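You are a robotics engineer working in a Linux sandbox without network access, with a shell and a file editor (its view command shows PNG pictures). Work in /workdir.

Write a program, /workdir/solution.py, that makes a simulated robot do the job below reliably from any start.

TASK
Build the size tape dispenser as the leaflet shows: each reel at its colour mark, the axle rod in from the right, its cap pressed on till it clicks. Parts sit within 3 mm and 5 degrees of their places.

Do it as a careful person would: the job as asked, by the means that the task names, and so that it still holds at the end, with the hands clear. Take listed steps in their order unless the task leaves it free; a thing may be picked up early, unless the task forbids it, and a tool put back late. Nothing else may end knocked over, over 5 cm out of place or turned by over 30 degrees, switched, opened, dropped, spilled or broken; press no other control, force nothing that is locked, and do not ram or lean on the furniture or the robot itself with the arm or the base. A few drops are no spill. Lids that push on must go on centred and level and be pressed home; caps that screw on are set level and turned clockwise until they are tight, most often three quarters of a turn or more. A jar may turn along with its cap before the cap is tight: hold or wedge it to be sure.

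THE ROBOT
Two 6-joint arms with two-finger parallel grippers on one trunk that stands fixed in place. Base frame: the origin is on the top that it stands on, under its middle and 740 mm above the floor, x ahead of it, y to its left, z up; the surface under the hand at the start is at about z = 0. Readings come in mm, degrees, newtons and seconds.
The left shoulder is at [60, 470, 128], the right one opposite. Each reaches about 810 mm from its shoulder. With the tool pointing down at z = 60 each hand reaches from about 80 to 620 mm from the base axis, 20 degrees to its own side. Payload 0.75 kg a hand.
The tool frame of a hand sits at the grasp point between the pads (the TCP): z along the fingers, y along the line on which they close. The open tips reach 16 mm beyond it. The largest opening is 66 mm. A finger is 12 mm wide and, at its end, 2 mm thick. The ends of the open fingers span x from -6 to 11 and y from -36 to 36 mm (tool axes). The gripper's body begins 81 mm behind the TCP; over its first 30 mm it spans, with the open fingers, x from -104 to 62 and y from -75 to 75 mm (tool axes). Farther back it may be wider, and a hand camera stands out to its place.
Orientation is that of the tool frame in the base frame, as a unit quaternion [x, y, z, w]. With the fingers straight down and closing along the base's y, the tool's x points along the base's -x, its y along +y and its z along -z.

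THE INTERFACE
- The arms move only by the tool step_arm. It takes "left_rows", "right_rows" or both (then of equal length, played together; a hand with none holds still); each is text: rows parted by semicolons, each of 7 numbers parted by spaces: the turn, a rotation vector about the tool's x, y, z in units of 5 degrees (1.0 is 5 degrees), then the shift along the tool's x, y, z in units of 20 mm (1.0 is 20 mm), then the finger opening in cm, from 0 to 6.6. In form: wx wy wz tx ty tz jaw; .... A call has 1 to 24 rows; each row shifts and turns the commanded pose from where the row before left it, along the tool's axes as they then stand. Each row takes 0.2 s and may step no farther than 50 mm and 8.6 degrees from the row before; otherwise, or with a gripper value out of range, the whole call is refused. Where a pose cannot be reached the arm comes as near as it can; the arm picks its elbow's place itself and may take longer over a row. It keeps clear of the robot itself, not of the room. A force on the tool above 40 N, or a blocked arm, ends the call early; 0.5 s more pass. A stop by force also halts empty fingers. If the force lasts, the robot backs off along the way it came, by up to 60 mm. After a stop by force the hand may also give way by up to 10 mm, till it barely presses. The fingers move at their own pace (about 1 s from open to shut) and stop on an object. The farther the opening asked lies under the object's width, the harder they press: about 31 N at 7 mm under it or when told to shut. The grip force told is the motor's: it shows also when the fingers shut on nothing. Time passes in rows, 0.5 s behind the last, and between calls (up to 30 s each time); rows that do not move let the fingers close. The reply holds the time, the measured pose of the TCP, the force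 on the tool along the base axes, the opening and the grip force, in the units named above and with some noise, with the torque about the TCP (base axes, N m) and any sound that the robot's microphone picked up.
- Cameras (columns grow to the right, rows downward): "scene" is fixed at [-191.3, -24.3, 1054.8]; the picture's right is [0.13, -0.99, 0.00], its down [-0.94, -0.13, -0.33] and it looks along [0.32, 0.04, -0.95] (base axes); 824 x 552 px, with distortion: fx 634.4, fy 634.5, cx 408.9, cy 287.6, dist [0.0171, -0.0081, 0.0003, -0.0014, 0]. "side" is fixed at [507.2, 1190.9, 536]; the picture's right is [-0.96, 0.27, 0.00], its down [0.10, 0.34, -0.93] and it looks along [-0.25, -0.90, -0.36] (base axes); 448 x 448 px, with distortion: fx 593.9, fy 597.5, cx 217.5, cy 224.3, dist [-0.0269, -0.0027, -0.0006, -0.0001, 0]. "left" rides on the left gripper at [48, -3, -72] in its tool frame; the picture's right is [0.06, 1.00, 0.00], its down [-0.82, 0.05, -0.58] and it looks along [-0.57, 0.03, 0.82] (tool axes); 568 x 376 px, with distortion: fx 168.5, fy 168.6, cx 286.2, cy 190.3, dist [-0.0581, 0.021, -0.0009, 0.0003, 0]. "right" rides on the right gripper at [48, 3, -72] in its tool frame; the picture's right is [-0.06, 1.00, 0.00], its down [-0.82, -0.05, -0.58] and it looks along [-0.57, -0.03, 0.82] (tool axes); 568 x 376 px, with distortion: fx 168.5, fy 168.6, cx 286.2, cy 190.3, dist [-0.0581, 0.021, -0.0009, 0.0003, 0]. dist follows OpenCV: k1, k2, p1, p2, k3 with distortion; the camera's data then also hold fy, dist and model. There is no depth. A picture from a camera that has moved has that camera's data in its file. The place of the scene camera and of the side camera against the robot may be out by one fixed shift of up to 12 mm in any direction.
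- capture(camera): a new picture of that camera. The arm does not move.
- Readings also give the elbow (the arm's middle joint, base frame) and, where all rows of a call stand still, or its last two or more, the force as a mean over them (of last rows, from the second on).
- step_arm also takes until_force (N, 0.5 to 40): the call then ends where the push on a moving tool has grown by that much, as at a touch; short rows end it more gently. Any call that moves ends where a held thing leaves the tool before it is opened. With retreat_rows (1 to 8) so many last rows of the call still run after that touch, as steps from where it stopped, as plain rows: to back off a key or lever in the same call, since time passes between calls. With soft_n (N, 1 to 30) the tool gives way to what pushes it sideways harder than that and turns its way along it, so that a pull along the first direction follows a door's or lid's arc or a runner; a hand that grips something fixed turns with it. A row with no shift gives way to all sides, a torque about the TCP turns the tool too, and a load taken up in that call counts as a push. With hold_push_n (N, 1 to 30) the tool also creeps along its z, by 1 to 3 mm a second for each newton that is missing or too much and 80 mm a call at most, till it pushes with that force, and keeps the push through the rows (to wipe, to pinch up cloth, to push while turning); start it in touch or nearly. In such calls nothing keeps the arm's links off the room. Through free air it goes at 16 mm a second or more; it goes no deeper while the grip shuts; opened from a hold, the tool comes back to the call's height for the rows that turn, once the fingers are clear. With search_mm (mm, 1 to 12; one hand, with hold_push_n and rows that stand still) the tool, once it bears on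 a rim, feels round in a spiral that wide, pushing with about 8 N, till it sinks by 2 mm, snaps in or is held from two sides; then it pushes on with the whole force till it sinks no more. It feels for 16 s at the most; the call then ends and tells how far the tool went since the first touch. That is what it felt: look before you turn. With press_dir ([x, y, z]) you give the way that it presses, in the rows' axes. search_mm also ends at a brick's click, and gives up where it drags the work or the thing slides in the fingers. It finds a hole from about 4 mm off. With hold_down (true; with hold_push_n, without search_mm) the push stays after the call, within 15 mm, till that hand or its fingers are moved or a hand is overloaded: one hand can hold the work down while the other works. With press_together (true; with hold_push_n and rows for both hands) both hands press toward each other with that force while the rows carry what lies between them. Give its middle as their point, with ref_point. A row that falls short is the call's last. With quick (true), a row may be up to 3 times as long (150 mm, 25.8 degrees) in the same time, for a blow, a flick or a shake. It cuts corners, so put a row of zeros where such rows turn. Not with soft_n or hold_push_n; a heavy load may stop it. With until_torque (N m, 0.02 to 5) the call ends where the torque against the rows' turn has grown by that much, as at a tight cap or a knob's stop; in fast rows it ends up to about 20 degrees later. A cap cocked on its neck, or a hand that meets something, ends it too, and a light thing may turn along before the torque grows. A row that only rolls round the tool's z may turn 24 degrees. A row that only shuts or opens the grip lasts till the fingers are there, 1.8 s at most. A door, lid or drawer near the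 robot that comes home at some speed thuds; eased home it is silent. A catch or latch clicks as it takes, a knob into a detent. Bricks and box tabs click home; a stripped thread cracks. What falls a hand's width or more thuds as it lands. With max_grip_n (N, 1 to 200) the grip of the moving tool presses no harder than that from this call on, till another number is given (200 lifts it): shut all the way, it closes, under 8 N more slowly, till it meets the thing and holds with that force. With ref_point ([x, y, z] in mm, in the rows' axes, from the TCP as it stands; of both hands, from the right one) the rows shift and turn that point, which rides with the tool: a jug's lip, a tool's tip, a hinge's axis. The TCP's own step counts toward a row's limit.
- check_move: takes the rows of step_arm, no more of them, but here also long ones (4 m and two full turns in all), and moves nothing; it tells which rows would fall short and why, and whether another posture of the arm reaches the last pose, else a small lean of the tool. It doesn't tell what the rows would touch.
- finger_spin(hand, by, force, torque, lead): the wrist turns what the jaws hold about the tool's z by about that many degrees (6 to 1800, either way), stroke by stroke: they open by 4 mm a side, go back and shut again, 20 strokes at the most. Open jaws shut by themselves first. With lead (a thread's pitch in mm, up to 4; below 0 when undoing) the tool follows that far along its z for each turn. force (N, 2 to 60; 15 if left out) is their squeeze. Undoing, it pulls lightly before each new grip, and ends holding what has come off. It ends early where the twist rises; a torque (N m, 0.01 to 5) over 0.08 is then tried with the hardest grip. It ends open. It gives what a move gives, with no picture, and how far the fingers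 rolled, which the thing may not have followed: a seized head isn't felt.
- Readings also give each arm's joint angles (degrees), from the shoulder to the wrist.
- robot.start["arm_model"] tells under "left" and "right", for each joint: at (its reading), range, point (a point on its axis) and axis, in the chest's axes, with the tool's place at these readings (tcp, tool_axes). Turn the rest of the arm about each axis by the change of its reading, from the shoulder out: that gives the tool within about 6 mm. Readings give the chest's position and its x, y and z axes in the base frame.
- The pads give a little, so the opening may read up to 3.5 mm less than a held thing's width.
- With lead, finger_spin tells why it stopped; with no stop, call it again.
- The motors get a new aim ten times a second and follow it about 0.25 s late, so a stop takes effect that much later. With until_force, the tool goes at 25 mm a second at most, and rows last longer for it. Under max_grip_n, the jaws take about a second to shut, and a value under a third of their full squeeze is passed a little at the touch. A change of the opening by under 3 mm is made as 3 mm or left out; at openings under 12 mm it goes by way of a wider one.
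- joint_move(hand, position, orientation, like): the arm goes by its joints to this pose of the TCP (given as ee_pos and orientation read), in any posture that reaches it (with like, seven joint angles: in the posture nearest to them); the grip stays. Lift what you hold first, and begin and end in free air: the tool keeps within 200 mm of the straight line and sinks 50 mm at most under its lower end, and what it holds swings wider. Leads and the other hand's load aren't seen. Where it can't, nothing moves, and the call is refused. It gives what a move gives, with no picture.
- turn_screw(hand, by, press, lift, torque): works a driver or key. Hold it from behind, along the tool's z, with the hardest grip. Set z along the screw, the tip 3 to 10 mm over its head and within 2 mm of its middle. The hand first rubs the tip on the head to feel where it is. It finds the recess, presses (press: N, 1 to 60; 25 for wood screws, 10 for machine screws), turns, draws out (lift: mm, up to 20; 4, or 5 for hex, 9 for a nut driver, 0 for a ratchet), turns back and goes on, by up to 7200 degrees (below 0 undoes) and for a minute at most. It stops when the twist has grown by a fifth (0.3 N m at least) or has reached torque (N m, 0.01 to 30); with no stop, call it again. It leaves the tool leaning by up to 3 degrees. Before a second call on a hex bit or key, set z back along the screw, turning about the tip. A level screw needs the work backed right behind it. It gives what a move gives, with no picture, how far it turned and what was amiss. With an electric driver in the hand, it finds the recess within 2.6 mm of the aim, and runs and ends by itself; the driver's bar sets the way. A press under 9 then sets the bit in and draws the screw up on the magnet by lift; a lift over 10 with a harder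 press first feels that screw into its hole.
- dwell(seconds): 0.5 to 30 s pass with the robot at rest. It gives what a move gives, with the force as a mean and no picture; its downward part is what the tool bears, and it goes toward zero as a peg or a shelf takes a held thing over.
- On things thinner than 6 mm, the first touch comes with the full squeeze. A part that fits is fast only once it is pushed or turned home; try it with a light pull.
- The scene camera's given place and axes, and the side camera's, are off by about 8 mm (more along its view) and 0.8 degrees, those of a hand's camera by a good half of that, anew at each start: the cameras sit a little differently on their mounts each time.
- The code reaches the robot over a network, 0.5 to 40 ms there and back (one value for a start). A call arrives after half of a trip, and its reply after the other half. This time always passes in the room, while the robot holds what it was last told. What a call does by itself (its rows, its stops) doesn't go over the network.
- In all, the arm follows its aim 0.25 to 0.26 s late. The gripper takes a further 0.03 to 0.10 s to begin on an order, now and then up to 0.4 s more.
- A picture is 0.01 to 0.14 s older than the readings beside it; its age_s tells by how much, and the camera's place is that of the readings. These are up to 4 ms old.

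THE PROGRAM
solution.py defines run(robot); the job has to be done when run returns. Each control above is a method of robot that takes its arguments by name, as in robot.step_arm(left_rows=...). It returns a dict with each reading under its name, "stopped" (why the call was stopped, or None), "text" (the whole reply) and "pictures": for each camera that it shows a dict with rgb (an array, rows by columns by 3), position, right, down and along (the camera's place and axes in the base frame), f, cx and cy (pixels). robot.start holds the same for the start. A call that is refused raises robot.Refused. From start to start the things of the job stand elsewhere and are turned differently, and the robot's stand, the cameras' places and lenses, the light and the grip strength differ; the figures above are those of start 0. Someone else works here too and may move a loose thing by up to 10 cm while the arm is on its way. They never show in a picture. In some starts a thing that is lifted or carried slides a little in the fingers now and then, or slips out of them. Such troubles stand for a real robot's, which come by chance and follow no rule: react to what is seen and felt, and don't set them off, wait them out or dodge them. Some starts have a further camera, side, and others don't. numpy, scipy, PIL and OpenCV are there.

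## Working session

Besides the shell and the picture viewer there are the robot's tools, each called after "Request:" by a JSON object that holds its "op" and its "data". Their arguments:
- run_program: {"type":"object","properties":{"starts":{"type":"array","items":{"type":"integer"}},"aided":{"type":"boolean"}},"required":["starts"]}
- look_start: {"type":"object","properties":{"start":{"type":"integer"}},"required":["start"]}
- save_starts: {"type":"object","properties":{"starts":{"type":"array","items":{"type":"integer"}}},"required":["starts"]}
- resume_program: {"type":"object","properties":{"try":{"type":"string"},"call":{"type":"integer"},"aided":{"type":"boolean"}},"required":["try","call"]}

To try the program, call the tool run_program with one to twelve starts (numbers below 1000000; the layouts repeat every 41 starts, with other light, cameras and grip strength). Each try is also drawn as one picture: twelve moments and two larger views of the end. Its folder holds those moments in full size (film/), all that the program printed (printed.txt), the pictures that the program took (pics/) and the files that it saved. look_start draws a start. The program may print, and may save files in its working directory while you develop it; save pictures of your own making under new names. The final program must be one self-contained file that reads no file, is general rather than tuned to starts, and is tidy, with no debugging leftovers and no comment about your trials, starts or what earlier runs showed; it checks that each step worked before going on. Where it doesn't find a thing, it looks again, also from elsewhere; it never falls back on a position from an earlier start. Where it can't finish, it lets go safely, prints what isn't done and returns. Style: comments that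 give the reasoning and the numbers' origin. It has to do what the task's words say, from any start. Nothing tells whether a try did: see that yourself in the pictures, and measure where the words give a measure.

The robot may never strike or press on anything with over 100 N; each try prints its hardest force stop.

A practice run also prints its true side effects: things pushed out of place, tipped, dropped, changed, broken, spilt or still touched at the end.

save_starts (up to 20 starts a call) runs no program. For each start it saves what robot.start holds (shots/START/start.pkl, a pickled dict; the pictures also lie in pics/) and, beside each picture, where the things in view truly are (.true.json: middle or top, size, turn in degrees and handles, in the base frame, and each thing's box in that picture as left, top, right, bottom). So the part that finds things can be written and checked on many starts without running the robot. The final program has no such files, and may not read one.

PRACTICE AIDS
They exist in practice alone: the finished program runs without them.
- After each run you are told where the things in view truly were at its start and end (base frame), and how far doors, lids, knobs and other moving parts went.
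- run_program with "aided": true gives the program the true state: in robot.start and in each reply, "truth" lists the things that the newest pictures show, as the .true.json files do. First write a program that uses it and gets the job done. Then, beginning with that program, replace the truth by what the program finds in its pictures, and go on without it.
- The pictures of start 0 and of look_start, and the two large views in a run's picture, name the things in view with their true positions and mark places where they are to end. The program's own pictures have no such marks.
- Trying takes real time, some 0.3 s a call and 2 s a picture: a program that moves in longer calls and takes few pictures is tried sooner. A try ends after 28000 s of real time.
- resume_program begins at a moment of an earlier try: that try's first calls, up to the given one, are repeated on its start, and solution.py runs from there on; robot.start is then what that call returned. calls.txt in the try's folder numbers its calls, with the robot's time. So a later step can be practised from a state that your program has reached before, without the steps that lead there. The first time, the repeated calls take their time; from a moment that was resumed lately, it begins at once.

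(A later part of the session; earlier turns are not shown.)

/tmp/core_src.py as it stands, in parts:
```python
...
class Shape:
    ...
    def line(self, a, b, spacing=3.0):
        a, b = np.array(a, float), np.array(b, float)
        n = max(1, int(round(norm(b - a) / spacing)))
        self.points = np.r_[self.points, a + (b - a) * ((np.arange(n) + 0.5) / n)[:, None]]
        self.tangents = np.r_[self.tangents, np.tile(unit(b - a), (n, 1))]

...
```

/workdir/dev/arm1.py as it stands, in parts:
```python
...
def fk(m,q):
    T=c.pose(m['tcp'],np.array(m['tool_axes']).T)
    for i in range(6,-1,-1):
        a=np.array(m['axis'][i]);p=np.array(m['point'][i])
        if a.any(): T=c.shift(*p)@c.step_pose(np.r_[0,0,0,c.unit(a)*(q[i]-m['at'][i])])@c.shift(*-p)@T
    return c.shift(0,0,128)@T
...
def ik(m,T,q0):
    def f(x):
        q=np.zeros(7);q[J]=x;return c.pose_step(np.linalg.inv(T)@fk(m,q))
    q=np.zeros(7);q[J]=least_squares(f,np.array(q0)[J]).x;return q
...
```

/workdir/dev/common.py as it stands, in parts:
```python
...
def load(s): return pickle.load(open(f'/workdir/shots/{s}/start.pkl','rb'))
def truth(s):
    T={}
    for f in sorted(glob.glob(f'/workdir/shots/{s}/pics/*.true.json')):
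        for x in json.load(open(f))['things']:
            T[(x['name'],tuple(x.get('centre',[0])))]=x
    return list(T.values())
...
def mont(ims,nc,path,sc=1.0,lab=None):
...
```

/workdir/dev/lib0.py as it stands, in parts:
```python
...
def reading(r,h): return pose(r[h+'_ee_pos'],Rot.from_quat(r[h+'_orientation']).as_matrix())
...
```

```bash
cd /workdir; cat dev/core.py dev/common.py dev/lib0.py dev/cal0.py dev/arm1.py; cat dev/fing4.py; cat solution.py
```

```text
import glob,types,sys
src=''.join(open(f).read() for f in sorted(glob.glob('/workdir/src/[1-9]*.py')))
open('/tmp/core_src.py','w').write(src)
exec(compile(src,'/tmp/core_src.py','exec'),globals())
def overlay(pic,bodies,sc=3,box=None,ground='table',gain=1.3):
    owner,points,across,step=visible_edges(pic,bodies,ground)
    uv=pic.project(points);off,w=nearest_edges(pic,uv,across,step,1.5)
    if box is None:
        lo=np.maximum(uv.min(0)-15,0).astype(int);hi=np.minimum(uv.max(0)+15,[pic.width,pic.height]).astype(int)
    else: lo=np.array(box[:2]);hi=np.array(box[2:])
    im=cv2.resize(pic.rgb[lo[1]:hi[1],lo[0]:hi[0]],None,fx=sc,fy=sc,interpolation=cv2.INTER_CUBIC)
    im=np.ascontiguousarray((255*(im/255.)**(1/gain)).astype(np.uint8))
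    for p,o,k in zip((uv-lo+.5)*sc-.5,off,w):
        c=(0,255,0) if k>.3 and abs(o)<.9 else (255,0,255)
        cv2.circle(im,(int(p[0]*16),int(p[1]*16)),16,c,-1,cv2.LINE_AA,4)
    return im
import pickle,numpy as np,cv2,json,glob
from PIL import Image
def load(s): return pickle.load(open(f'/workdir/shots/{s}/start.pkl','rb'))
def truth(s):
    T={}
    for f in sorted(glob.glob(f'/workdir/shots/{s}/pics/*.true.json')):
        for x in json.load(open(f))['things']:
            T[(x['name'],tuple(x.get('centre',[0])))]=x
    return list(T.values())
def proj(p,P):
    P=np.asarray(P,float)-p['position']
    x=P@p['right'];y=P@p['down'];z=P@p['along']
    x=x/z;y=y/z
    k1,k2,p1,p2,k3=p['dist'];r2=x*x+y*y
    g=1+k1*r2+k2*r2*r2+k3*r2**3
    return np.stack([p['f']*(x*g+2*p1*x*y+p2*(r2+2*x*x))+p['cx'],p['fy']*(y*g+p1*(r2+2*y*y)+2*p2*x*y)+p['cy']],-1)
def rect(p,o,u,v,w,h,res):
    U,V=np.meshgrid(np.arange(0,w,res),np.arange(0,h,res))
    P=np.asarray(o,float)+U[...,None]*np.asarray(u,float)+V[...,None]*np.asarray(v,float)
    uv=proj(p,P).astype(np.float32)
    return cv2.remap(p['rgb'],uv[...,0],uv[...,1],cv2.INTER_CUBIC)
def mont(ims,nc,path,sc=1.0,lab=None):
    ims=[cv2.resize(i,None,fx=sc,fy=sc,interpolation=cv2.INTER_CUBIC if sc>1 else cv2.INTER_AREA) if sc!=1 else i.copy() for i in ims]
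    H=max(i.shape[0] for i in ims);W=max(i.shape[1] for i in ims)
    out=np.zeros((H*((len(ims)+nc-1)//nc),W*nc,3),np.uint8)
    for k,i in enumerate(ims):
        i=np.ascontiguousarray(i)
        cv2.putText(i,str(lab[k] if lab else k),(3,16),0,0.6,(255,255,0),1)
        out[k//nc*H:k//nc*H+i.shape[0],k%nc*W:k%nc*W+i.shape[1]]=i
    Image.fromarray(out).save('/workdir/v/'+path)
def crop(im,x0,y0,x1,y1,sc,gain=1.0,grid=20):
    c=cv2.resize(im[y0:y1,x0:x1],None,fx=sc,fy=sc,interpolation=cv2.INTER_CUBIC)
    c=np.ascontiguousarray((255*(c/255.)**(1/gain)).astype(np.uint8))
    if grid:
        for x in range(-(-x0//grid)*grid,x1,grid):
            X=int((x-x0+0.5)*sc); cv2.line(c,(X,0),(X,8),(0,255,255),1); cv2.putText(c,str(x),(X-12,20),0,0.35,(0,255,255),1)
        for y in range(-(-y0//grid)*grid,y1,grid):
            Y=int((y-y0+0.5)*sc); cv2.line(c,(0,Y),(8,Y),(0,255,255),1); cv2.putText(c,str(y),(10,Y+4),0,0.35,(0,255,255),1)
    return c
def save(im,n): Image.fromarray(im).save('/workdir/v/'+n)
from scipy.spatial.transform import Rotation as Rot
from scipy.optimize import least_squares
from scipy.ndimage import map_coordinates,gaussian_filter
np.set_printoptions(precision=2,suppress=True,linewidth=200)
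def campose(p):
    T=np.eye(4);T[:3,:3]=Rot.from_matrix(np.c_[p['right'],p['down'],p['along']]).as_matrix();T[:3,3]=p['position'];return T
def withpose(p,T):
    q=dict(p);q['right'],q['down'],q['along']=T[:3,:3].T;q['position']=T[:3,3];return q
def delta(x):
    T=np.eye(4);T[:3,:3]=Rot.from_rotvec(np.radians(x[3:6])).as_matrix();T[:3,3]=x[:3];return T
def pnp(p,P,uv,T0=None):
    T0=campose(p) if T0 is None else T0
    r=least_squares(lambda x:(proj(withpose(p,T0@delta(x)),P)-uv).ravel(),np.zeros(6))
    return withpose(p,T0@delta(r.x)),r
def ticks(im,x0,y0,res,sx=1,sy=1,step=10):
    im=np.ascontiguousarray(im)
    for v in range(-600,600,step):
        X=int(round((v-x0)*sx/res));Y=int(round((v-y0)*sy/res))
        if 0<=X<im.shape[1]: cv2.line(im,(X,0),(X,8),(0,255,255),1); cv2.putText(im,str(v),(X-10,20),0,0.35,(0,255,255),1)
        if 0<=Y<im.shape[0]: cv2.line(im,(0,Y),(8,Y),(0,255,255),1); cv2.putText(im,str(v),(10,Y+4),0,0.35,(0,255,255),1)
    return im
import numpy as np, pickle, time
from scipy.spatial.transform import Rotation as Rot
np.set_printoptions(precision=2,suppress=True,linewidth=200)
def pose(p,R):
    T=np.eye(4);T[:3,:3]=R;T[:3,3]=p;return T
def reading(r,h): return pose(r[h+'_ee_pos'],Rot.from_quat(r[h+'_orientation']).as_matrix())
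DOWN=np.diag([-1.,1,-1])
def R_(ax,d): return Rot.from_euler(ax,d,degrees=True).as_matrix()
def rows(A,B,jaw,step=25,ang=6,n=None):
    d=B[:3,3]-A[:3,3]; w=Rot.from_matrix(A[:3,:3].T@B[:3,:3]).as_rotvec()
    n=n or max(1,int(np.ceil(max(np.linalg.norm(d)/step,np.degrees(np.linalg.norm(w))/ang))))
    out=[];R=A[:3,:3]
    for i in range(n):
        out.append(list(np.degrees(w/n)/5)+list(R.T@d/n/20)+[jaw/10]); R=R@Rot.from_rotvec(w/n).as_matrix()
    return out
def txt(rs): return ';'.join(' '.join('%.4f'%v for v in r) for r in rs)
def err(A,B): return np.r_[B[:3,3]-A[:3,3],np.degrees(Rot.from_matrix(B[:3,:3]@A[:3,:3].T).as_rotvec())]
class A:
    def __init__(s,robot,h):
        s.rb=robot;s.h=h;s.cmd=reading(robot.start,h);s.jaw=66;s.r=robot.start;s.log=[]
    def go(s,p,R,jaw=None,**k):
        if jaw is not None: s.jaw=jaw
        B=pose(p,R); rs=rows(s.cmd,B,s.jaw,step=35,ang=8)
        for i in range(0,len(rs),24):
            s.r=s.rb.step_arm(**{s.h+'_rows':txt(rs[i:i+24])},**k)
        s.cmd=B
        CALLS.append((s.h,s.cmd,{k:v for k,v in s.r.items() if k not in('pictures','truth','text')}))
        if 0: print(s.h,np.array(p),err(B,reading(s.r,s.h)),s.r[s.h+'_joint angles'],s.r[s.h+'_ft_force'],s.r['stopped'])
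    def snap(s,cam=None):
        s.r=s.rb.dwell(seconds=0.5)
        c=s.rb.capture(camera=cam or s.h)
        LOG.append(dict(h=s.h,cam=cam or s.h,pic=c['pictures'][cam or s.h],r={k:v for k,v in s.r.items() if k not in('pictures',)},truth=c.get('truth'),cmd=s.cmd))
        pickle.dump(LOG,open('log.pkl','wb'));pickle.dump(CALLS,open('calls.pkl','wb'))
LOG=[];CALLS=[]
from common import *
import core as c, time
from lib0 import reading
V,X,cams=pickle.load(open('fing.pkl','rb'))
NOM={h:c.step_pose(np.array(v)) for h,v in dict(left=[47.5,-2.9,-71.3,-28.06,-26.45,83.62],right=[47.5,2.9,-71.3,-26.86,-28.55,90.21]).items()}
def mount(s,h):
    x=X[cams.index((s,h))];return c.shift(*x[:3])@NOM[h]@c.step_pose(np.r_[0,0,0,x[3:]])
def blind(p,M,g):
    m=np.zeros(p.blind.shape,np.uint8);Ti=np.linalg.inv(M)
    for s in(-1,1):
        def px(P):
            P=np.array(P,float);P=np.concatenate([np.linspace(a,b,8) for a,b in zip(P,P[1:])]);P[:,1]=s*(P[:,1]+g/2);return p.pixels(c.apply(Ti,P))
        for P in ([[18,21,-27],[8.6,0.5,17.3],[-1.7,0,16.3],[-25,6.5,-52],[-18,8,-70]],[[23.5,60,-40.3],[23.5,6,-40.3],[-18,8,-70]]):
            u=px(P);edge=-200 if s<0 else 800
            u=np.r_[[[edge,u[0,1]+(60 if P[0][0]==18 else 0)]],u,[[u[-1,0],600],[edge,600]]]
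            cv2.fillPoly(m,[np.round(u).astype(np.int32)],1)
    p.blind=cv2.dilate(m,np.ones((7,7),np.uint8))>0
def pics(run,s):
    L=pickle.load(open(f'../runs/{run}/log.pkl','rb'));out=[]
    for l in L:
        if l['cam'] in('left','right'):
            h=l['cam'];p=c.Picture(l['pic']);p.M=mount(s,h);p.tool=reading(l['r'],h);p.T=p.tool@p.M;blind(p,p.M,l['r'][h+'_finger_gap']);p.h=h;p.l=l;out.append(p)
    return out
def tpose(s,name,k=0):
    t=[x for x in truth(s) if name in x['name']][k];return c.shift(*t['centre'][:2])@c.turn('z',t['yaw']+90)
if __name__=='__main__':
  base=c.make_base();R={}
  for run,s in (('005_start3',3),('006_start8',8),('006_start38',38)):
    P=pics(run,s);ims=[];TB=tpose(s,'base')
    for i,p in enumerate(P):
        b=c.Body(base,TB);t=time.time()
        c.search(p,[b],[5,5,5,3,3,3.5],p.tool)
        e=c.pose_step(np.linalg.inv(p.tool)@p.T@np.linalg.inv(p.M))
        R[s,i]=(p.T,b.seen,b.match)
        if b.seen>100: print(s,i,p.h[0],b.seen,round(b.match,2),e,np.round(p.spread,1),round(time.time()-t,1))
        if b.seen>100 and s==8: ims.append(overlay:=c.overlay(p,[b],1,(0,0,568,376)))
    if s==8: mont(ims[6:18],3,'a.png')
  pickle.dump(R,open('camposes.pkl','wb'))
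from cal0 import *
def fk(m,q):
    T=c.pose(m['tcp'],np.array(m['tool_axes']).T)
    for i in range(6,-1,-1):
        a=np.array(m['axis'][i]);p=np.array(m['point'][i])
        if a.any(): T=c.shift(*p)@c.step_pose(np.r_[0,0,0,c.unit(a)*(q[i]-m['at'][i])])@c.shift(*-p)@T
    return c.shift(0,0,128)@T
J=[0,1,3,4,5,6]
def ik(m,T,q0):
    def f(x):
        q=np.zeros(7);q[J]=x;return c.pose_step(np.linalg.inv(T)@fk(m,q))
    q=np.zeros(7);q[J]=least_squares(f,np.array(q0)[J]).x;return q
if __name__=='__main__':
  R=pickle.load(open('camposes.pkl','rb'))
  for run,s in (('005_start3',3),('006_start8',8),('006_start38',38)):
    P=pics(run,s)
    for h in('left','right'):
        m=load(s)['arm_model'][h]
        D=[(ik(m,p.tool,p.l['r'][h+'_joint angles']),R[s,i][0]@np.linalg.inv(p.M)) for i,p in enumerate(P) if p.h==h and R[s,i][1]>440]
        def f(x):
            r=[]
            for q,T in D:
                q=q.copy();q[J]+=x[:6];r.append(c.pose_step(np.linalg.inv(T)@c.shift(*x[6:9])@fk(m,q)@c.step_pose(x[9:15])))
            return np.r_[(np.array(r)*[1,1,1,2,2,2]).ravel(),x[:6]/3,x[6:9]/20,x[9:12]/1,x[12:]/.3]
        r=least_squares(f,np.zeros(15));E=r.fun[:-15].reshape(-1,6)/[1,1,1,2,2,2]
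        print(s,h,len(D),r.x,'rms',E.std(0))
        if s==38 and h=='left':
            for (q,T),e in zip(D,E): print(q[J].round(0),e,(ik(m,c.shift(*-r.x[6:9])@T@np.linalg.inv(c.step_pose(r.x[9:15])),q)-q)[J])
exec(open('fing2.py').read().split("V=np.array")[0])
import scipy.sparse as sp, itertools
from scipy.sparse.linalg import spsolve
# name: ends, number of samples, which way is bright (a direction in tool axes for the + finger)
S=dict(tip=([[11.5,1.1,20.2],[3.7,1.0,20.0]],5,[0,-1,0]),far=([[1.4,1.3,17],[-17.5,6.5,-43]],24,[0,-1,0]),out=([[12.9,2.1,18],[21,17.5,-19.5]],16,[1,0,0.3]),
 win=([[14.3,7.2,-39],[11.8,6.4,-29]],6,[-1,0,0]),bot=([[21,7.6,-54.2],[13,7.6,-54.2]],8,[0,0,1]),top=([[15.5,7.3,-41.5],[20.5,7.5,-46.2]],8,[-1,0,-1]),hump=([[29,14,-46],[29,24,-46]],8,[1,0,.6]))
names=list(S);V=np.array([S[n][0] for n in names],float)
p=data[82][1];T=NOM['left'].copy();T[:3,3]=[46.88,-5.74,-71.33];p.T=T
d=p.rays(np.array([[330/3,(1443-1338)/3+130]]))[0];t=(29-T[0,3])/d[0];V[-1,:,2]=T[2,3]+t*d[2];print(V[-1])
def samples(V,g):
    P=[];Tn=[];B=[];I=[];W=[];SS=[]
    for s in(-1,1):
        for i,n in enumerate(names):
            if n in('win',) and g<50: continue
            if n in('bot','top') and g<35: continue
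            t=np.linspace(0,1,S[n][1]);m=np.array([1,s,1])
            P.append((V[i,0]+(V[i,1]-V[i,0])*t[:,None]+[0,g/2,0])*m);Tn.append(np.tile((V[i,1]-V[i,0])*m,(len(t),1)));B.append(np.tile(np.array(S[n][2])*m,(len(t),1)));I+=[i]*len(t);W+=list(t);SS+=[s]*len(t)
    return np.concatenate(P),c.unit(np.concatenate(Tn)),np.concatenate(B),np.array(I),np.array(W),np.array(SS)
def meas(p,P,Tn,B,reach):
    uv=p.project(P);al=c.unit(p.project(P+0.1*Tn)-uv);ac=np.c_[-al[:,1],al[:,0]]
    ac*=np.sign(((p.project(P+.1*B)-uv)*ac).sum(1))[:,None]
    o,w=c.nearest_edges(p,uv,ac,np.tile([50.,0,0],(len(P),1)),reach)
    return uv,ac,o,w*p.shows(uv)
X=np.zeros((len(cams),6))
def cam(k,x): return c.shift(*x[:3])@NOM[cams[k][1]]@c.step_pose(np.r_[0,0,0,x[3:]])
from scipy.ndimage import distance_transform_edt as edt
for k,p,g in data[:80]:
    P,Tn,B,I,W,SS=samples(V,g);p.T=cam(k,np.zeros(6))
    uv=p.project(P);al=c.unit(p.project(P+0.1*Tn)-uv);ac=np.c_[-al[:,1],al[:,0]];ac*=np.sign(((p.project(P+.1*B)-uv)*ac).sum(1))[:,None]
    G=np.array(list(itertools.product(np.arange(-9,9.1,1),np.arange(-9,9.1,1),np.arange(-9,9.1,1))))+[-4.5,0,-3.5]*np.array([-1,0,-1])*1.0
    U=p.project(P[None]-G[:,None]);lum=np.log(cv2.GaussianBlur(p.features[...,0],(0,0),1.5)+8)
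    sc=np.clip(p.sample(U+3*ac,lum)-p.sample(U-3*ac,lum),-1,0.7).sum(1)
    X[k,:3]=G[sc.argmax()]
print(X.mean(0),X.std(0))
for it,reach in enumerate([6,5,4,3,2,2,1.5,1.5,1.5,1.5]):
    rows=[];nv=V.size;N=nv+X.size;H=np.zeros((N,N));b=np.zeros(N);res=[];ri=[]
    for k,p,g in data:
        P,Tn,B,I,W,SS=samples(V,g);p.T=cam(k,X[k]);uv,ac,o,w=meas(p,P,Tn,B,reach)
        w=w/(1+(o/max(reach/3,.4))**2)**2/0.5**2
        sl=np.stack([((p.project(P+.01*e)-uv)*ac).sum(1)*100 for e in np.eye(3)],1)
        J=np.zeros((len(P),nv+6));n=np.arange(len(P))
        for e,ww in((0,1-W),(1,W)):
            for a in range(3): J[n,I*6+e*3+a]=sl[:,a]*ww*(SS if a==1 else 1)
        for a in range(6):
            dx=np.zeros(6);dx[a]=.01;p.T=cam(k,X[k]+dx);J[:,nv+a]=((p.project(P)-uv)*ac).sum(1)*100
        idx=np.r_[np.arange(nv),nv+6*k+np.arange(6)]
        H[np.ix_(idx,idx)]+=(J.T*w)@J;b[idx]+=(J.T*w)@o;res+=list(o[w>.3]);ri+=list(I[w>.3])
    pr=np.tile([3,3,3,.3,.3,.3],len(cams))**-2.
    H[np.arange(nv,N),np.arange(nv,N)]+=pr;b[nv:]-=pr*X.ravel()
    H[np.arange(nv),np.arange(nv)]+=0.002 if it else 0.002
    for i in range(len(names)):
        t=c.unit(V[i,1]-V[i,0])
        for e in(0,1): j=i*6+e*3;H[j:j+3,j:j+3]+=0.05*np.outer(t,t)
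        # keep the segment's length and place along itself tied to the others
        z=np.zeros(N);z[i*6:i*6+3]=t;z[i*6+3:i*6+6]=-t;H+=100*np.outer(z,z)
        z=np.zeros(N);z[i*6:i*6+3]=t
        for a in range(3): z[nv+a::6]=-t[a]/len(cams)
        H+=100*np.outer(z,z)
    for a in(0,2):
        z=np.zeros(N);z[nv-6+a]=1;z[nv-3+a]=-1;H+=1e4*np.outer(z,z);b-=1e4*z*(V[-1,0,a]-V[-1,1,a])
    dx=np.linalg.solve(H,b);V+=dx[:nv].reshape(V.shape);X+=dx[nv:].reshape(X.shape)
    res=np.array(res);ri=np.array(ri)
    print(it,len(res),np.round([np.median(np.abs(res[ri==i])) for i in range(len(names))],2),X.mean(0),X.std(0))
for n,v in zip(names,V): print(n,v.round(2).tolist())
print(X[0::2].mean(0),X[1::2].mean(0),np.abs(X).max(0))
pickle.dump((V,X,cams),open('fing.pkl','wb'))
ims=[]
for i in (3,20,82,83):
    k,p,g=data[i];p.T=cam(k,X[k]);im=crop(p.rgb,0,130,560,376,2,2.2,0)
    for u in p.project(samples(V,g)[0]): cv2.circle(im,(int((u[0]+.5)*2),int((u[1]-130+.5)*2)),1,(255,0,0),-1)
    ims.append(im)
mont(ims,2,'a.png',0.8)
import numpy as np, pickle, time
from scipy.spatial.transform import Rotation as Rot
np.set_printoptions(precision=2,suppress=True,linewidth=200)
def pose(p,R):
    T=np.eye(4);T[:3,:3]=R;T[:3,3]=p;return T
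def reading(r,h): return pose(r[h+'_ee_pos'],Rot.from_quat(r[h+'_orientation']).as_matrix())
DOWN=np.diag([-1.,1,-1])
def R_(ax,d): return Rot.from_euler(ax,d,degrees=True).as_matrix()
def rows(A,B,jaw,step=25,ang=6,n=None):
    d=B[:3,3]-A[:3,3]; w=Rot.from_matrix(A[:3,:3].T@B[:3,:3]).as_rotvec()
    n=n or max(1,int(np.ceil(max(np.linalg.norm(d)/step,np.degrees(np.linalg.norm(w))/ang))))
    out=[];R=A[:3,:3]
    for i in range(n):
        out.append(list(np.degrees(w/n)/5)+list(R.T@d/n/20)+[jaw/10]); R=R@Rot.from_rotvec(w/n).as_matrix()
    return out
def txt(rs): return ';'.join(' '.join('%.4f'%v for v in r) for r in rs)
def err(A,B): return np.r_[B[:3,3]-A[:3,3],np.degrees(Rot.from_matrix(B[:3,:3]@A[:3,:3].T).as_rotvec())]
class A:
    def __init__(s,robot,h):
        s.rb=robot;s.h=h;s.cmd=reading(robot.start,h);s.jaw=66;s.r=robot.start;s.log=[]
    def go(s,p,R,jaw=None,**k):
        if jaw is not None: s.jaw=jaw
        B=pose(p,R); rs=rows(s.cmd,B,s.jaw,step=35,ang=8)
        for i in range(0,len(rs),24):
            s.r=s.rb.step_arm(**{s.h+'_rows':txt(rs[i:i+24])},**k)
        s.cmd=B
        CALLS.append((s.h,s.cmd,{k:v for k,v in s.r.items() if k not in('pictures','truth','text')}))
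        if 0: print(s.h,np.array(p),err(B,reading(s.r,s.h)),s.r[s.h+'_joint angles'],s.r[s.h+'_ft_force'],s.r['stopped'])
    def snap(s,cam=None):
        s.r=s.rb.dwell(seconds=0.5)
        c=s.rb.capture(camera=cam or s.h)
        LOG.append(dict(h=s.h,cam=cam or s.h,pic=c['pictures'][cam or s.h],r={k:v for k,v in s.r.items() if k not in('pictures',)},truth=c.get('truth'),cmd=s.cmd))
        pickle.dump(LOG,open('log.pkl','wb'));pickle.dump(CALLS,open('calls.pkl','wb'))
LOG=[];CALLS=[]
def run(robot):
    L=A(robot,'left');R=A(robot,'right')
    b=[t for t in robot.start['truth'] if 'base' in t['name']][0]['centre']
    for a,sg in((L,1),(R,-1)):
        p=[170,sg*190,130];Q=R_('z',-sg*110)@R_('y',30)@DOWN
        a.go([200,sg*200,200],DOWN)
        a.go(p,Q)
        for j in (66,56,40,24,12,0):
            a.go(p,Q,jaw=j);a.go(p,Q);a.snap()
        a.go([250,sg*250,200],DOWN,jaw=66)
    # left looks at right hand
    L.go([250,80,200],R_('z',-90)@R_('y',-55)@DOWN)
    for Q in (DOWN,R_('z',90)@DOWN,R_('z',180)@DOWN):
        R.go([250,-70,130],R_('z',60)@DOWN if Q[0,0]>0.5 else Q)
        R.go([250,-70,130],Q); L.snap()
    R.go([250,-150,200],R_('z',90)@DOWN);R.go([300,-300,250],DOWN)
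    rng=np.random.default_rng(0)
    for a,sg in((L,1),(R,-1)):
        for i in range(14):
            yaw=[0,0,0,-45,-90,-90,-90,-130,-130,-45,0,45,45,0][i]*sg; lean=[0,-25,15,0,0,-30,20,0,-20,-20,-10,0,20,0][i]
            Q=R_('z',yaw)@R_('y',lean)@DOWN
            if i%3==1: Q=R_('x',-sg*25)@Q
            along=Q@np.array([-0.75,0,0.66])
            d=rng.uniform(130,190)
            p=np.array([b[0],b[1]+sg*20,20])+(Q@np.array([-48,0,72]))-Q@np.array([-0.25,0,0.97])*d
            p[2]=max(p[2],75)
            a.go(p,Q);a.snap()
            for k in range(2):
                a.go(p+rng.normal(0,2,3),R_('z',rng.normal())@R_('x',rng.normal())@R_('y',rng.normal())@Q)
            if i%4==0: a.snap()
        a.go([300,sg*300,200],DOWN)
    R.snap('scene')
```

View /workdir/start0/pics/000_scene.png

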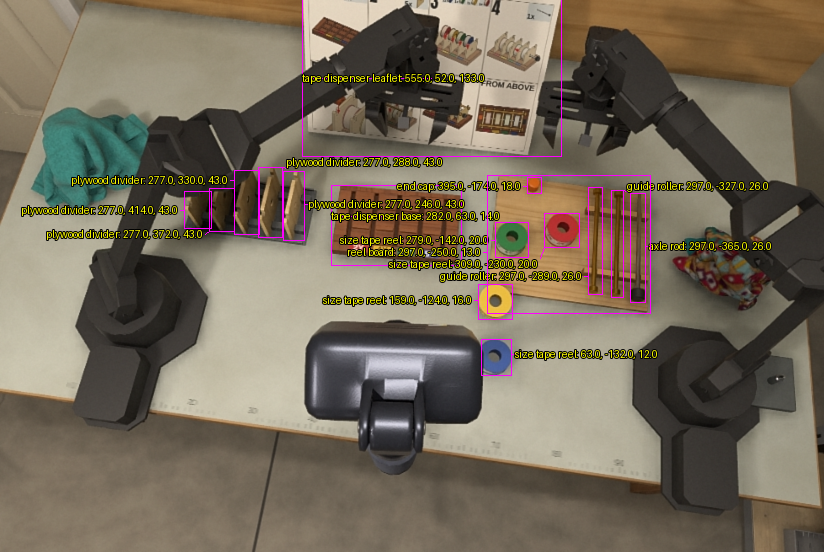

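```bash
cd /workdir/dev; cat > t.py <<'E'
from cal0 import *
L=pickle.load(open('../runs/005_start3/log.pkl','rb'))
print(len(L))
mont([l['pic']['rgb'] for l in L[:12]],3,'a.png')
mont([l['pic']['rgb'] for l in L[14:26]],3,'b.png')
for t in truth(3): print({k:v for k,v in t.items() if k!='box'})
print(load(3)['arm_model']['left'])
E
python t.py
```

```text
28
{'name': 'tape dispenser base', 'centre': [337.0, 0.0, 14.0], 'size': [220.0, 128.0, 27.0], 'yaw': -90.0, 'tilt': 0, 'foot_top_z': [0.0, 27.0]}
{'name': 'plywood divider', 'centre': [327.0, 364.0, 43.0], 'size': [6.0, 100.0, 75.0], 'yaw': -90.0, 'tilt': 0, 'foot_top_z': [5.0, 80.0]}
{'name': 'plywood divider', 'centre': [327.0, 322.0, 43.0], 'size': [6.0, 100.0, 75.0], 'yaw': -90.0, 'tilt': 0, 'foot_top_z': [5.0, 80.0]}
{'name': 'plywood divider', 'centre': [327.0, 280.0, 43.0], 'size': [6.0, 100.0, 75.0], 'yaw': -90.0, 'tilt': 0, 'foot_top_z': [5.0, 80.0]}
{'name': 'plywood divider', 'centre': [327.0, 238.0, 43.0], 'size': [6.0, 100.0, 75.0], 'yaw': -90.0, 'tilt': 0, 'foot_top_z': [5.0, 80.0]}
{'name': 'plywood divider', 'centre': [327.0, 196.0, 43.0], 'size': [6.0, 100.0, 75.0], 'yaw': -90.0, 'tilt': 0, 'foot_top_z': [5.0, 80.0]}
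{'name': 'size tape reel', 'centre': [359.0, -280.0, 20.0], 'size': [56.0, 56.0, 24.0], 'yaw': -90.0, 'tilt': 0, 'foot_top_z': [8.0, 32.0]}
{'name': 'size tape reel', 'centre': [292.0, -162.0, 20.0], 'size': [56.0, 56.0, 24.0], 'yaw': 57.0, 'tilt': 0, 'foot_top_z': [8.0, 32.0]}
{'name': 'size tape reel', 'centre': [399.0, -186.0, 20.0], 'size': [56.0, 56.0, 24.0], 'yaw': -173.0, 'tilt': 0, 'foot_top_z': [8.0, 32.0]}
{'name': 'size tape reel', 'centre': [275.0, -280.0, 20.0], 'size': [56.0, 56.0, 24.0], 'yaw': 30.0, 'tilt': 0, 'foot_top_z': [8.0, 32.0]}
{'name': 'axle rod', 'centre': [347.0, -415.0, 26.0], 'size': [24.0, 24.0, 206.0], 'yaw': -90.0, 'tilt': 90, 'foot_top_z': [12.0, 40.0]}
{'name': 'guide roller', 'centre': [347.0, -339.0, 26.0], 'size': [16.0, 16.0, 200.0], 'yaw': -90.0, 'tilt': 90, 'foot_top_z': [17.0, 35.0]}
{'name': 'guide roller', 'centre': [347.0, -377.0, 26.0], 'size': [16.0, 16.0, 200.0], 'yaw': -90.0, 'tilt': 90, 'foot_top_z': [17.0, 35.0]}
{'name': 'end cap', 'centre': [546.0, -251.0, 10.0], 'size': [22.0, 22.0, 20.0], 'yaw': -94.0, 'tilt': 0, 'foot_top_z': [0.0, 20.0]}
{'name': 'tape dispenser leaflet', 'centre': [581.0, 9.0, 133.0], 'size': [420.0, 193.0, 265.0], 'yaw': -88.0, 'tilt': 0, 'foot_top_z': [0.0, 265.0]}
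{'name': 'reel board', 'centre': [347.0, -300.0, 13.0], 'size': [280.0, 230.0, 26.0], 'yaw': -90.0, 'tilt': 0, 'foot_top_z': [0.0, 26.0]}
{'at': [55.02, 33.17, 0.0, 44.09, 0.06, 104.19, 54.65], 'range': [[-175.0, 175.0], [-104.0, 70.0], [0.0, 0.0], [2.0, 178.0], [-175.0, 175.0], [-105.0, 126.0], [-175.0, 175.0]], 'point': [[60.0, 470.0, -48.0], [60.0, 470.0, 0.0], [60.0, 470.0, 0.0], [182.7, 294.7, 218.6], [294.5, 134.9, 262.7], [350.5, 54.9, 284.8], [348.8, 57.1, 180.0]], 'axis': [[0.0, 0.0, -1.0], [0.8193, 0.5733, 0.0], [0.0, 0.0, 0.0], [0.8193, 0.5733, 0.0], [-0.5592, 0.7991, -0.2206], [0.8194, 0.5732, -0.001], [0.0153, -0.0202, 0.9997]], 'slides': [False, False, False, False, False, False, False], 'tcp': [347.5, 59.0, 85.1], 'tool_axes': [[-0.9999, 0.0057, 0.0146], [0.006, 0.9998, 0.0201], [-0.0145, 0.0202, -0.9997]]}
```

View /workdir/v/a.png

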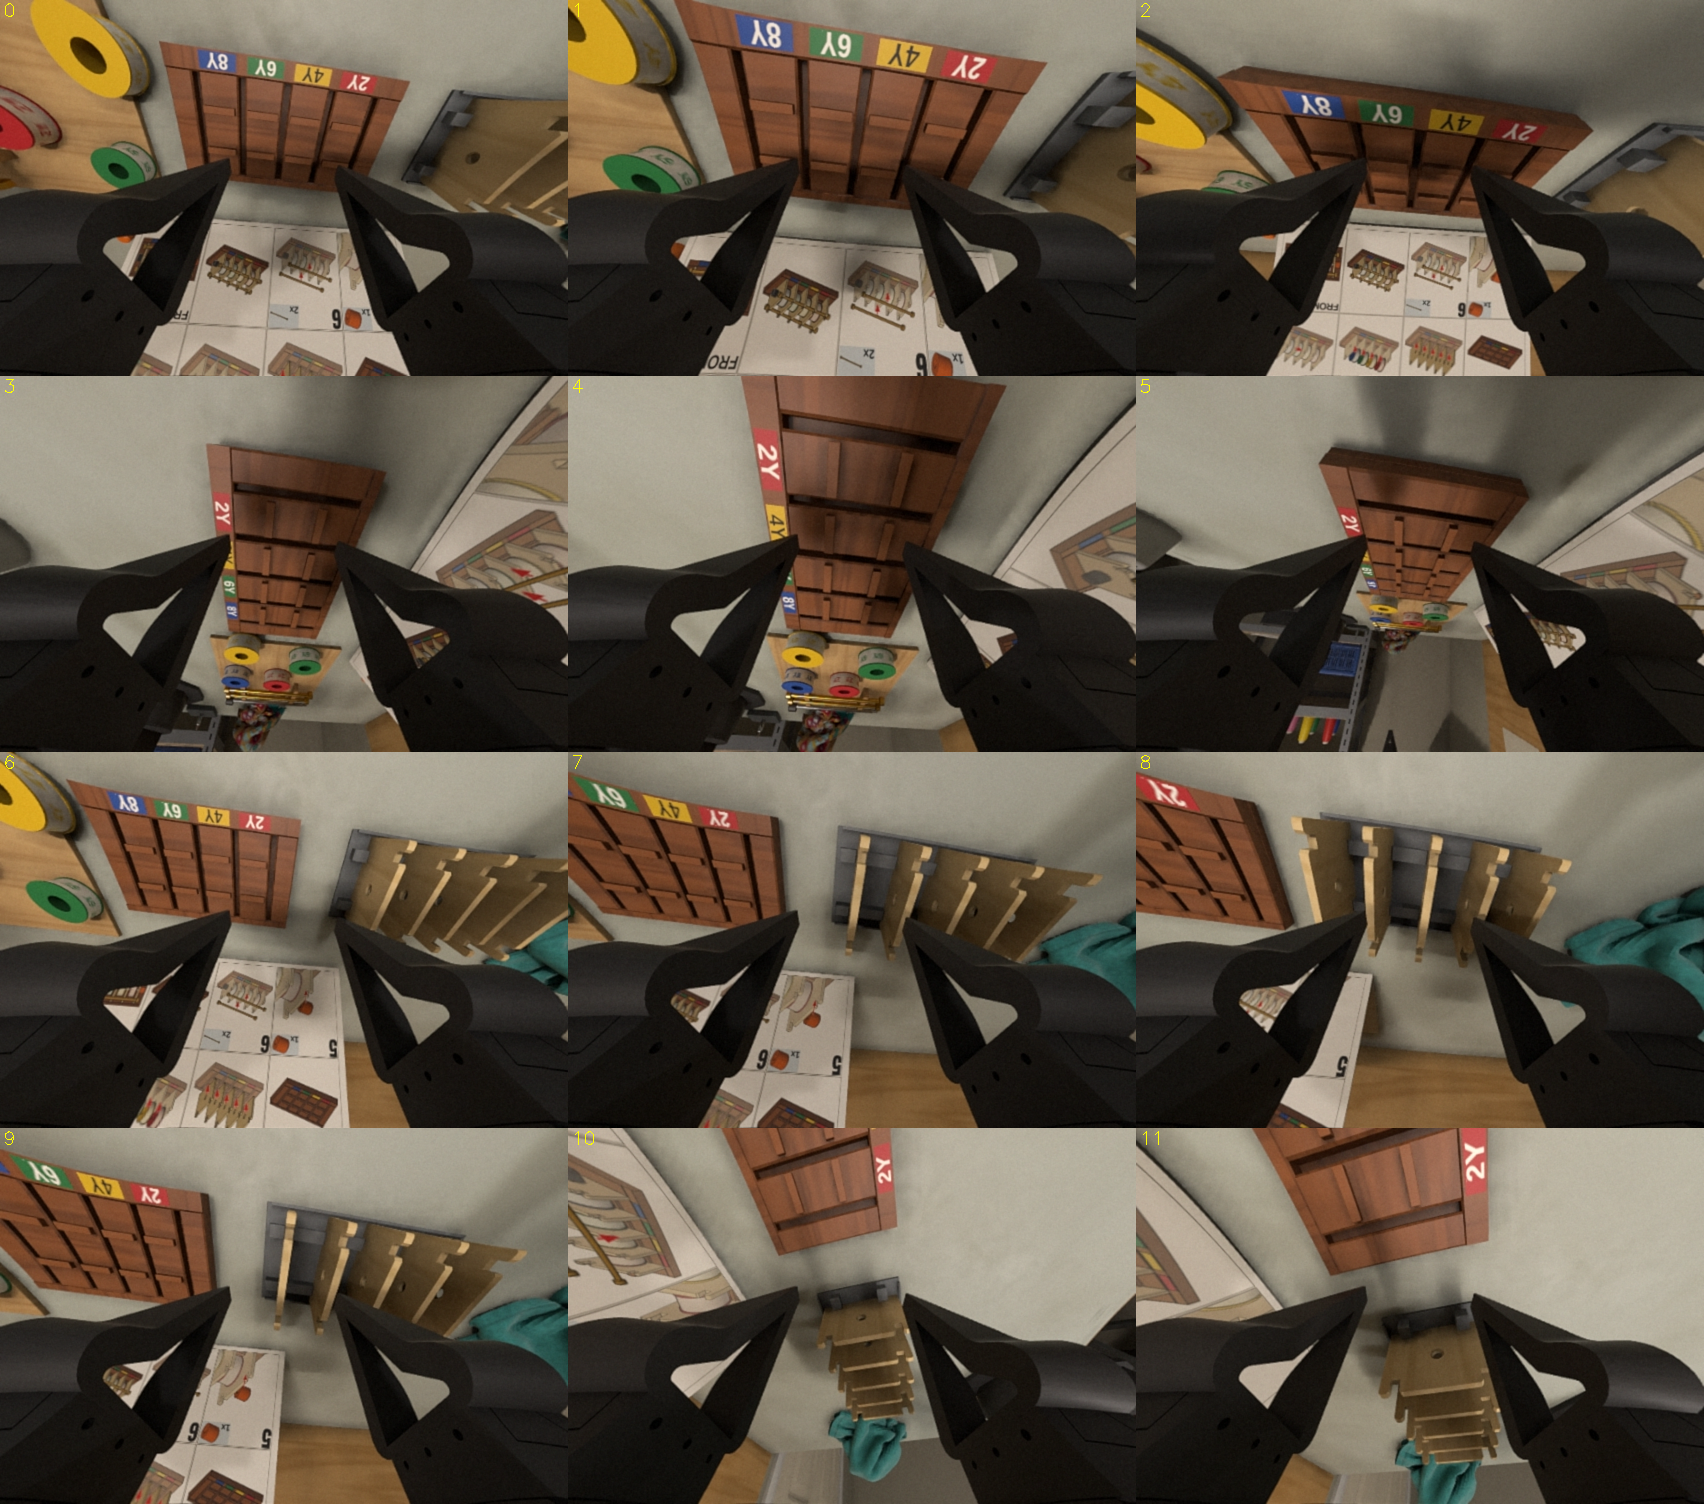

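View /workdir/v/b.png

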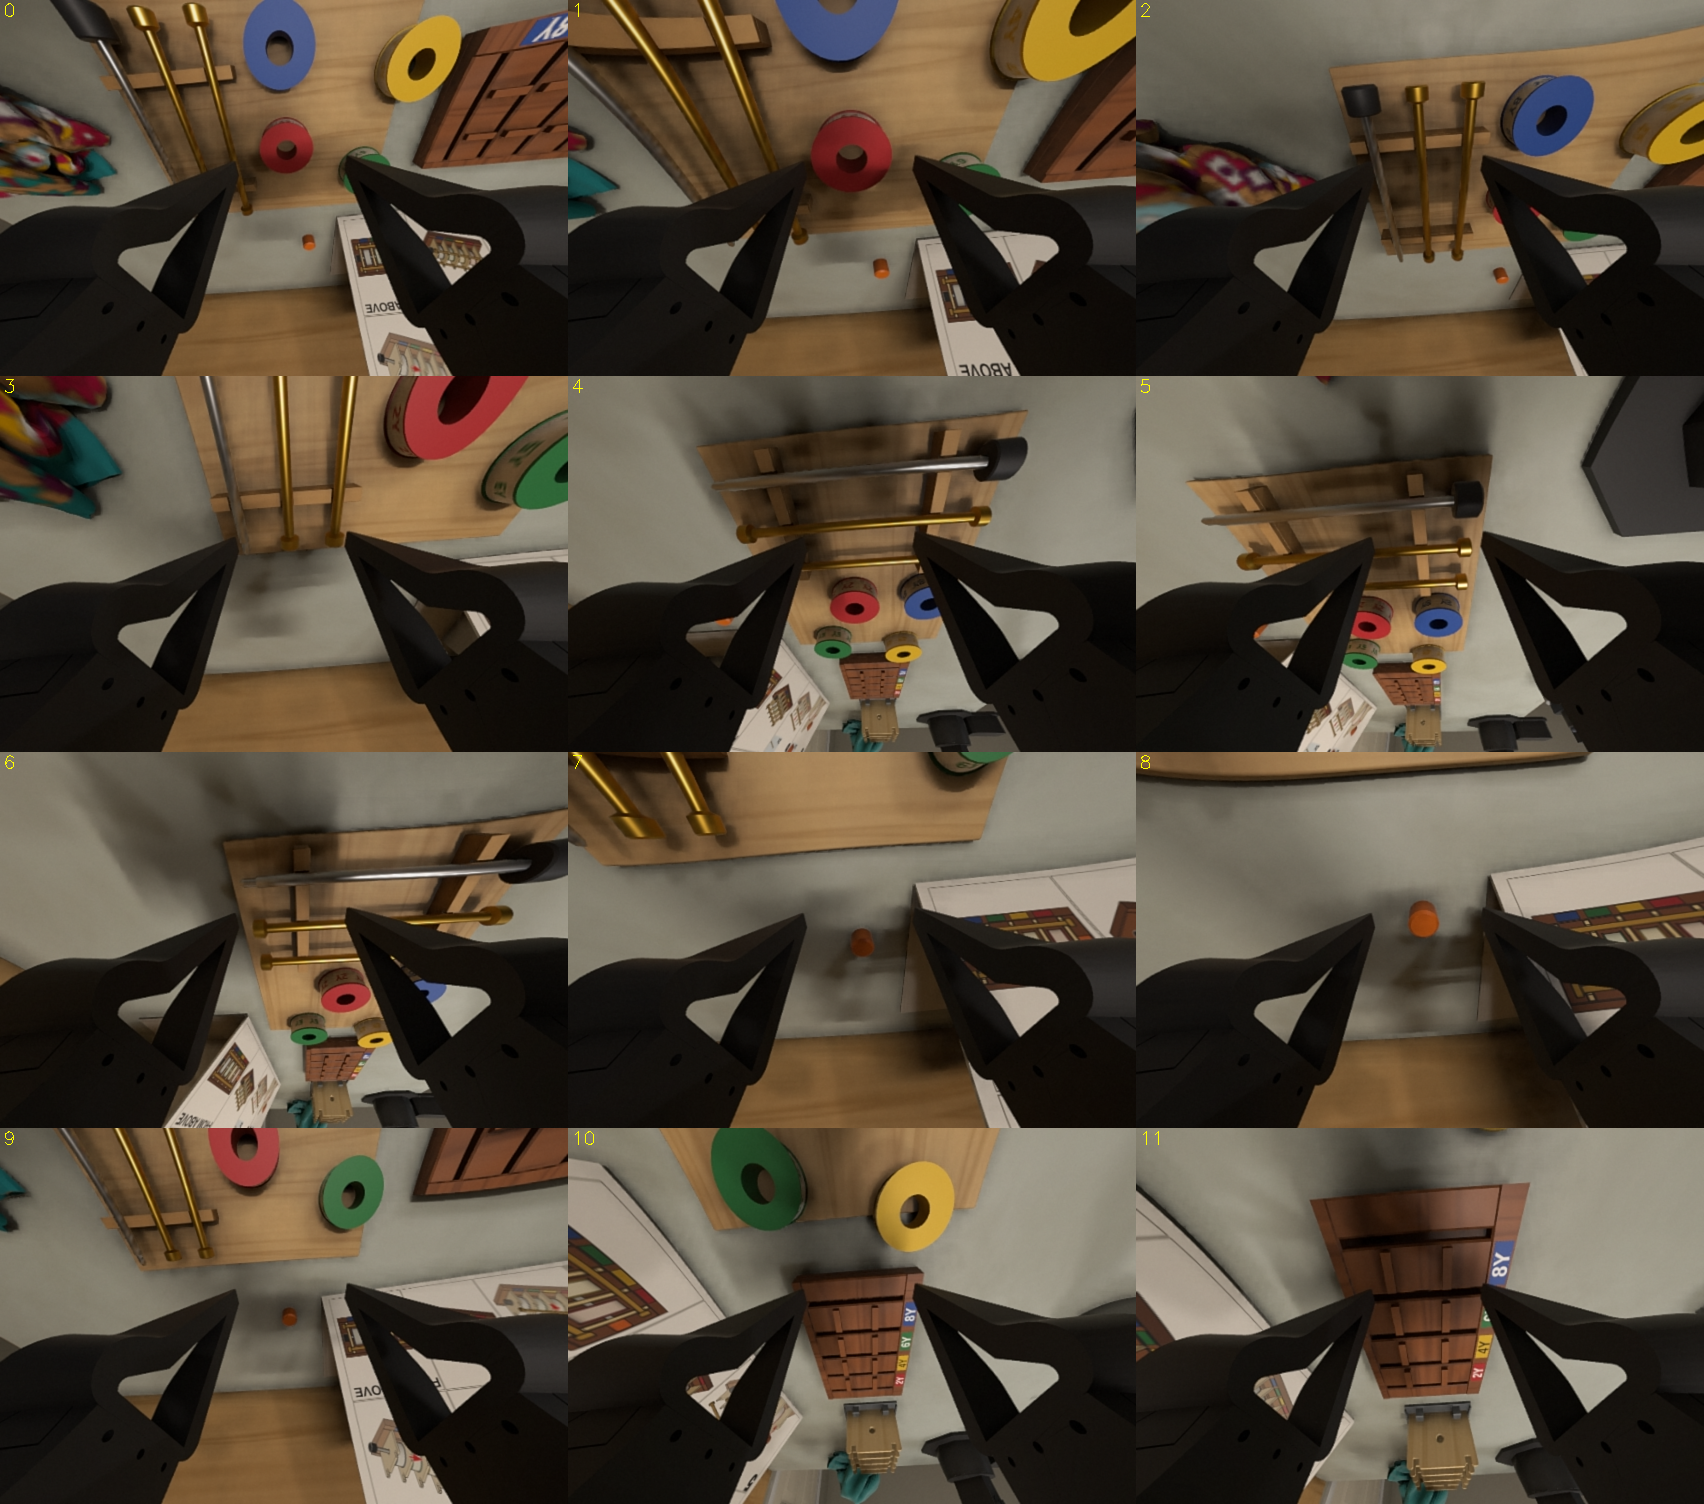

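```bash
cd /workdir/dev; cat > t.py <<'E'
from arm1 import *
import matplotlib; matplotlib.use('Agg'); import matplotlib.pyplot as plt
fig,ax=plt.subplots(3,6,figsize=(20,11))
for run,s in (('006_start8',8),('006_start38',38)):
    C=pickle.load(open(f'../runs/{run}/calls.pkl','rb'))
    for h in('left','right'):
        m=load(s)['arm_model'][h];prev=None;D=[]
        for hh,cmd,r in C:
            if hh!=h: continue
            T=reading(r,h);qr=np.array(r[h+'_joint angles']);q=ik(m,T,qr);qc=ik(m,cmd,qr)
            F=np.r_[r[h+'_ft_force'],r[h+'_moment']]
            Jc=np.zeros((6,6))
            for k,j in enumerate(J):
                d=q.copy();d[j]+=.01;T2=fk(m,d);T1=fk(m,q)
                Jc[:3,k]=(T2[:3,3]-T1[:3,3])/np.radians(.01)/1000;Jc[3:,k]=Rot.from_matrix(T2[:3,:3]@T1[:3,:3].T).as_rotvec()/np.radians(.01)
            tau=Jc.T@F
            if prev is not None: D.append(np.r_[(q-prev)[J],(qc-q)[J],tau,(q-qr)[J],q[J]])
            prev=q
        D=np.array(D);print(s,h,'ik-read',D[:,18:24].mean(0),D[:,18:24].std(0))
        for k in range(6):
            ax[0,k].plot(np.arcsinh(D[:,k]*2),D[:,6+k],'.');ax[1,k].plot(D[:,6+k],D[:,12+k],'.');ax[2,k].plot(D[:,24+k],D[:,6+k],'.')
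            ax[0,k].set_ylim(-1.5,1.5);ax[1,k].set_xlim(-1.5,1.5);ax[2,k].set_ylim(-1.5,1.5)
            for a in ax[:,k]: a.grid(True)
plt.tight_layout();plt.savefig('../v/a.png',dpi=80)
print(C[-1][2])
E
python t.py
```

```text
Traceback (most recent call last):
  File "/workdir/dev/t.py", line 2, in <module>
    import matplotlib; matplotlib.use('Agg'); import matplotlib.pyplot as plt
    ^^^^^^^^^^^^^^^^^
ModuleNotFoundError: No module named 'matplotlib'
```

```bash
cd /workdir/dev; cat >> common.py <<'E'
def plot(series,xl,yl,size=(300,260),title=''):
    W,H=size;im=np.full((H,W,3),255,np.uint8)
    X=lambda x:int(np.clip((x-xl[0])/(xl[1]-xl[0]),0,1)*(W-1));Y=lambda y:int((1-np.clip((y-yl[0])/(yl[1]-yl[0]),0,1))*(H-1))
    for f in np.linspace(0,1,7):
        x=xl[0]+f*(xl[1]-xl[0]);y=yl[0]+f*(yl[1]-yl[0])
        cv2.line(im,(X(x),0),(X(x),H),(215,215,215));cv2.line(im,(0,Y(y)),(W,Y(y)),(215,215,215))
        cv2.putText(im,'%.3g'%x,(X(x)+1,H-3),0,.3,(0,0,0));cv2.putText(im,'%.3g'%y,(1,Y(y)-2),0,.3,(0,0,0))
    for (x,y),col in zip(series,[(255,0,0),(0,150,0),(0,0,255),(200,0,200),(0,170,170),(150,100,0)]*5):
        for a,b in zip(x,y): cv2.circle(im,(X(a),Y(b)),2,col,-1)
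    cv2.putText(im,title,(50,14),0,.4,(0,0,0));return im
E
cat > t.py <<'E'
from arm1 import *
DD=[]
for run,s in (('006_start8',8),('006_start38',38)):
    C=pickle.load(open(f'../runs/{run}/calls.pkl','rb'))
    for h in('left','right'):
        m=load(s)['arm_model'][h];prev=None;D=[]
        for hh,cmd,r in C:
            if hh!=h: continue
            T=reading(r,h);qr=np.array(r[h+'_joint angles']);q=ik(m,T,qr);qc=ik(m,cmd,qr)
            F=np.r_[r[h+'_ft_force'],r[h+'_moment']]
            Jc=np.zeros((6,6))
            for k,j in enumerate(J):
                d=q.copy();d[j]+=.01;T2=fk(m,d);T1=fk(m,q)
                Jc[:3,k]=(T2[:3,3]-T1[:3,3])/np.radians(.01)/1000;Jc[3:,k]=Rot.from_matrix(T2[:3,:3]@T1[:3,:3].T).as_rotvec()/np.radians(.01)
            tau=Jc.T@F
            if prev is not None: D.append(np.r_[(q-prev)[J],(qc-q)[J],tau,(q-qr)[J],q[J]])
            prev=q
        D=np.array(D);print(s,h,'ik-read',D[:,18:24].mean(0),D[:,18:24].std(0));DD.append(D)
ims=[plot([(np.arcsinh(D[:,k]*2),D[:,6+k]) for D in DD],(-6,6),(-1.5,1.5),title='err vs move') for k in range(6)]
ims+=[plot([(D[:,6+k],D[:,12+k]) for D in DD],(-1.5,1.5),(-3,3) if k<3 else (-.6,.6),title='tau vs err') for k in range(6)]
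ims+=[plot([(D[:,24+k],D[:,6+k]) for D in DD],(-150,150),(-1.5,1.5),title='err vs q') for k in range(6)]
mont(ims,6,'a.png')
print(C[-1][2])
E
python t.py
```

```text
8 left ik-read [ 0.   -0.    0.01  0.01 -0.02  0.  ] [0.04 0.04 0.06 0.06 0.06 0.09]
8 right ik-read [ 0.01 -0.    0.01 -0.   -0.    0.02] [0.04 0.07 0.12 0.08 0.09 0.08]
38 left ik-read [ 0.    0.02 -0.02  0.01 -0.01  0.  ] [0.04 0.05 0.09 0.08 0.08 0.09]
38 right ik-read [ 0.    0.03 -0.01 -0.01  0.    0.  ] [0.04 0.07 0.13 0.07 0.09 0.09]
{'stopped': None, 'time': 210.4, 'left_ee_pos': [299.0, 314.2, 162.7], 'left_orientation': [-0.004, 0.998, -0.059, 0.003], 'left_ft_force': [0.7, 0.3, -0.3], 'left_moment': [0.01, -0.02, 0.08], 'left_finger_gap': 66.0, 'left_grip_force': 0.0, 'left_joint angles': [29.0, -14.8, 0.0, 118.8, 6.1, 72.6, 27.8], 'left_elbow': [43.1, 478.9, 432.9], 'right_ee_pos': [302.7, -307.8, 183.9], 'right_orientation': [0.001, 1.0, 0.028, -0.001], 'right_ft_force': [5.1, 4.2, 1.5], 'right_moment': [0.08, -0.04, -0.13], 'right_finger_gap': 66.0, 'right_grip_force': 0.1, 'right_joint angles': [31.9, -13.0, 0.0, 112.7, 2.9, 78.7, 31.4], 'right_elbow': [52.1, -475.0, 434.0], "right joints allow a turn about the tool's z of": [140.0, -200.0], 'chest position': [-0.0, 0.1, 128.2], 'chest axes': [[1.0, 0.0, 0.0], [0.0, 1.0, 0.0], [0.0, 0.0, 1.0]]}
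```

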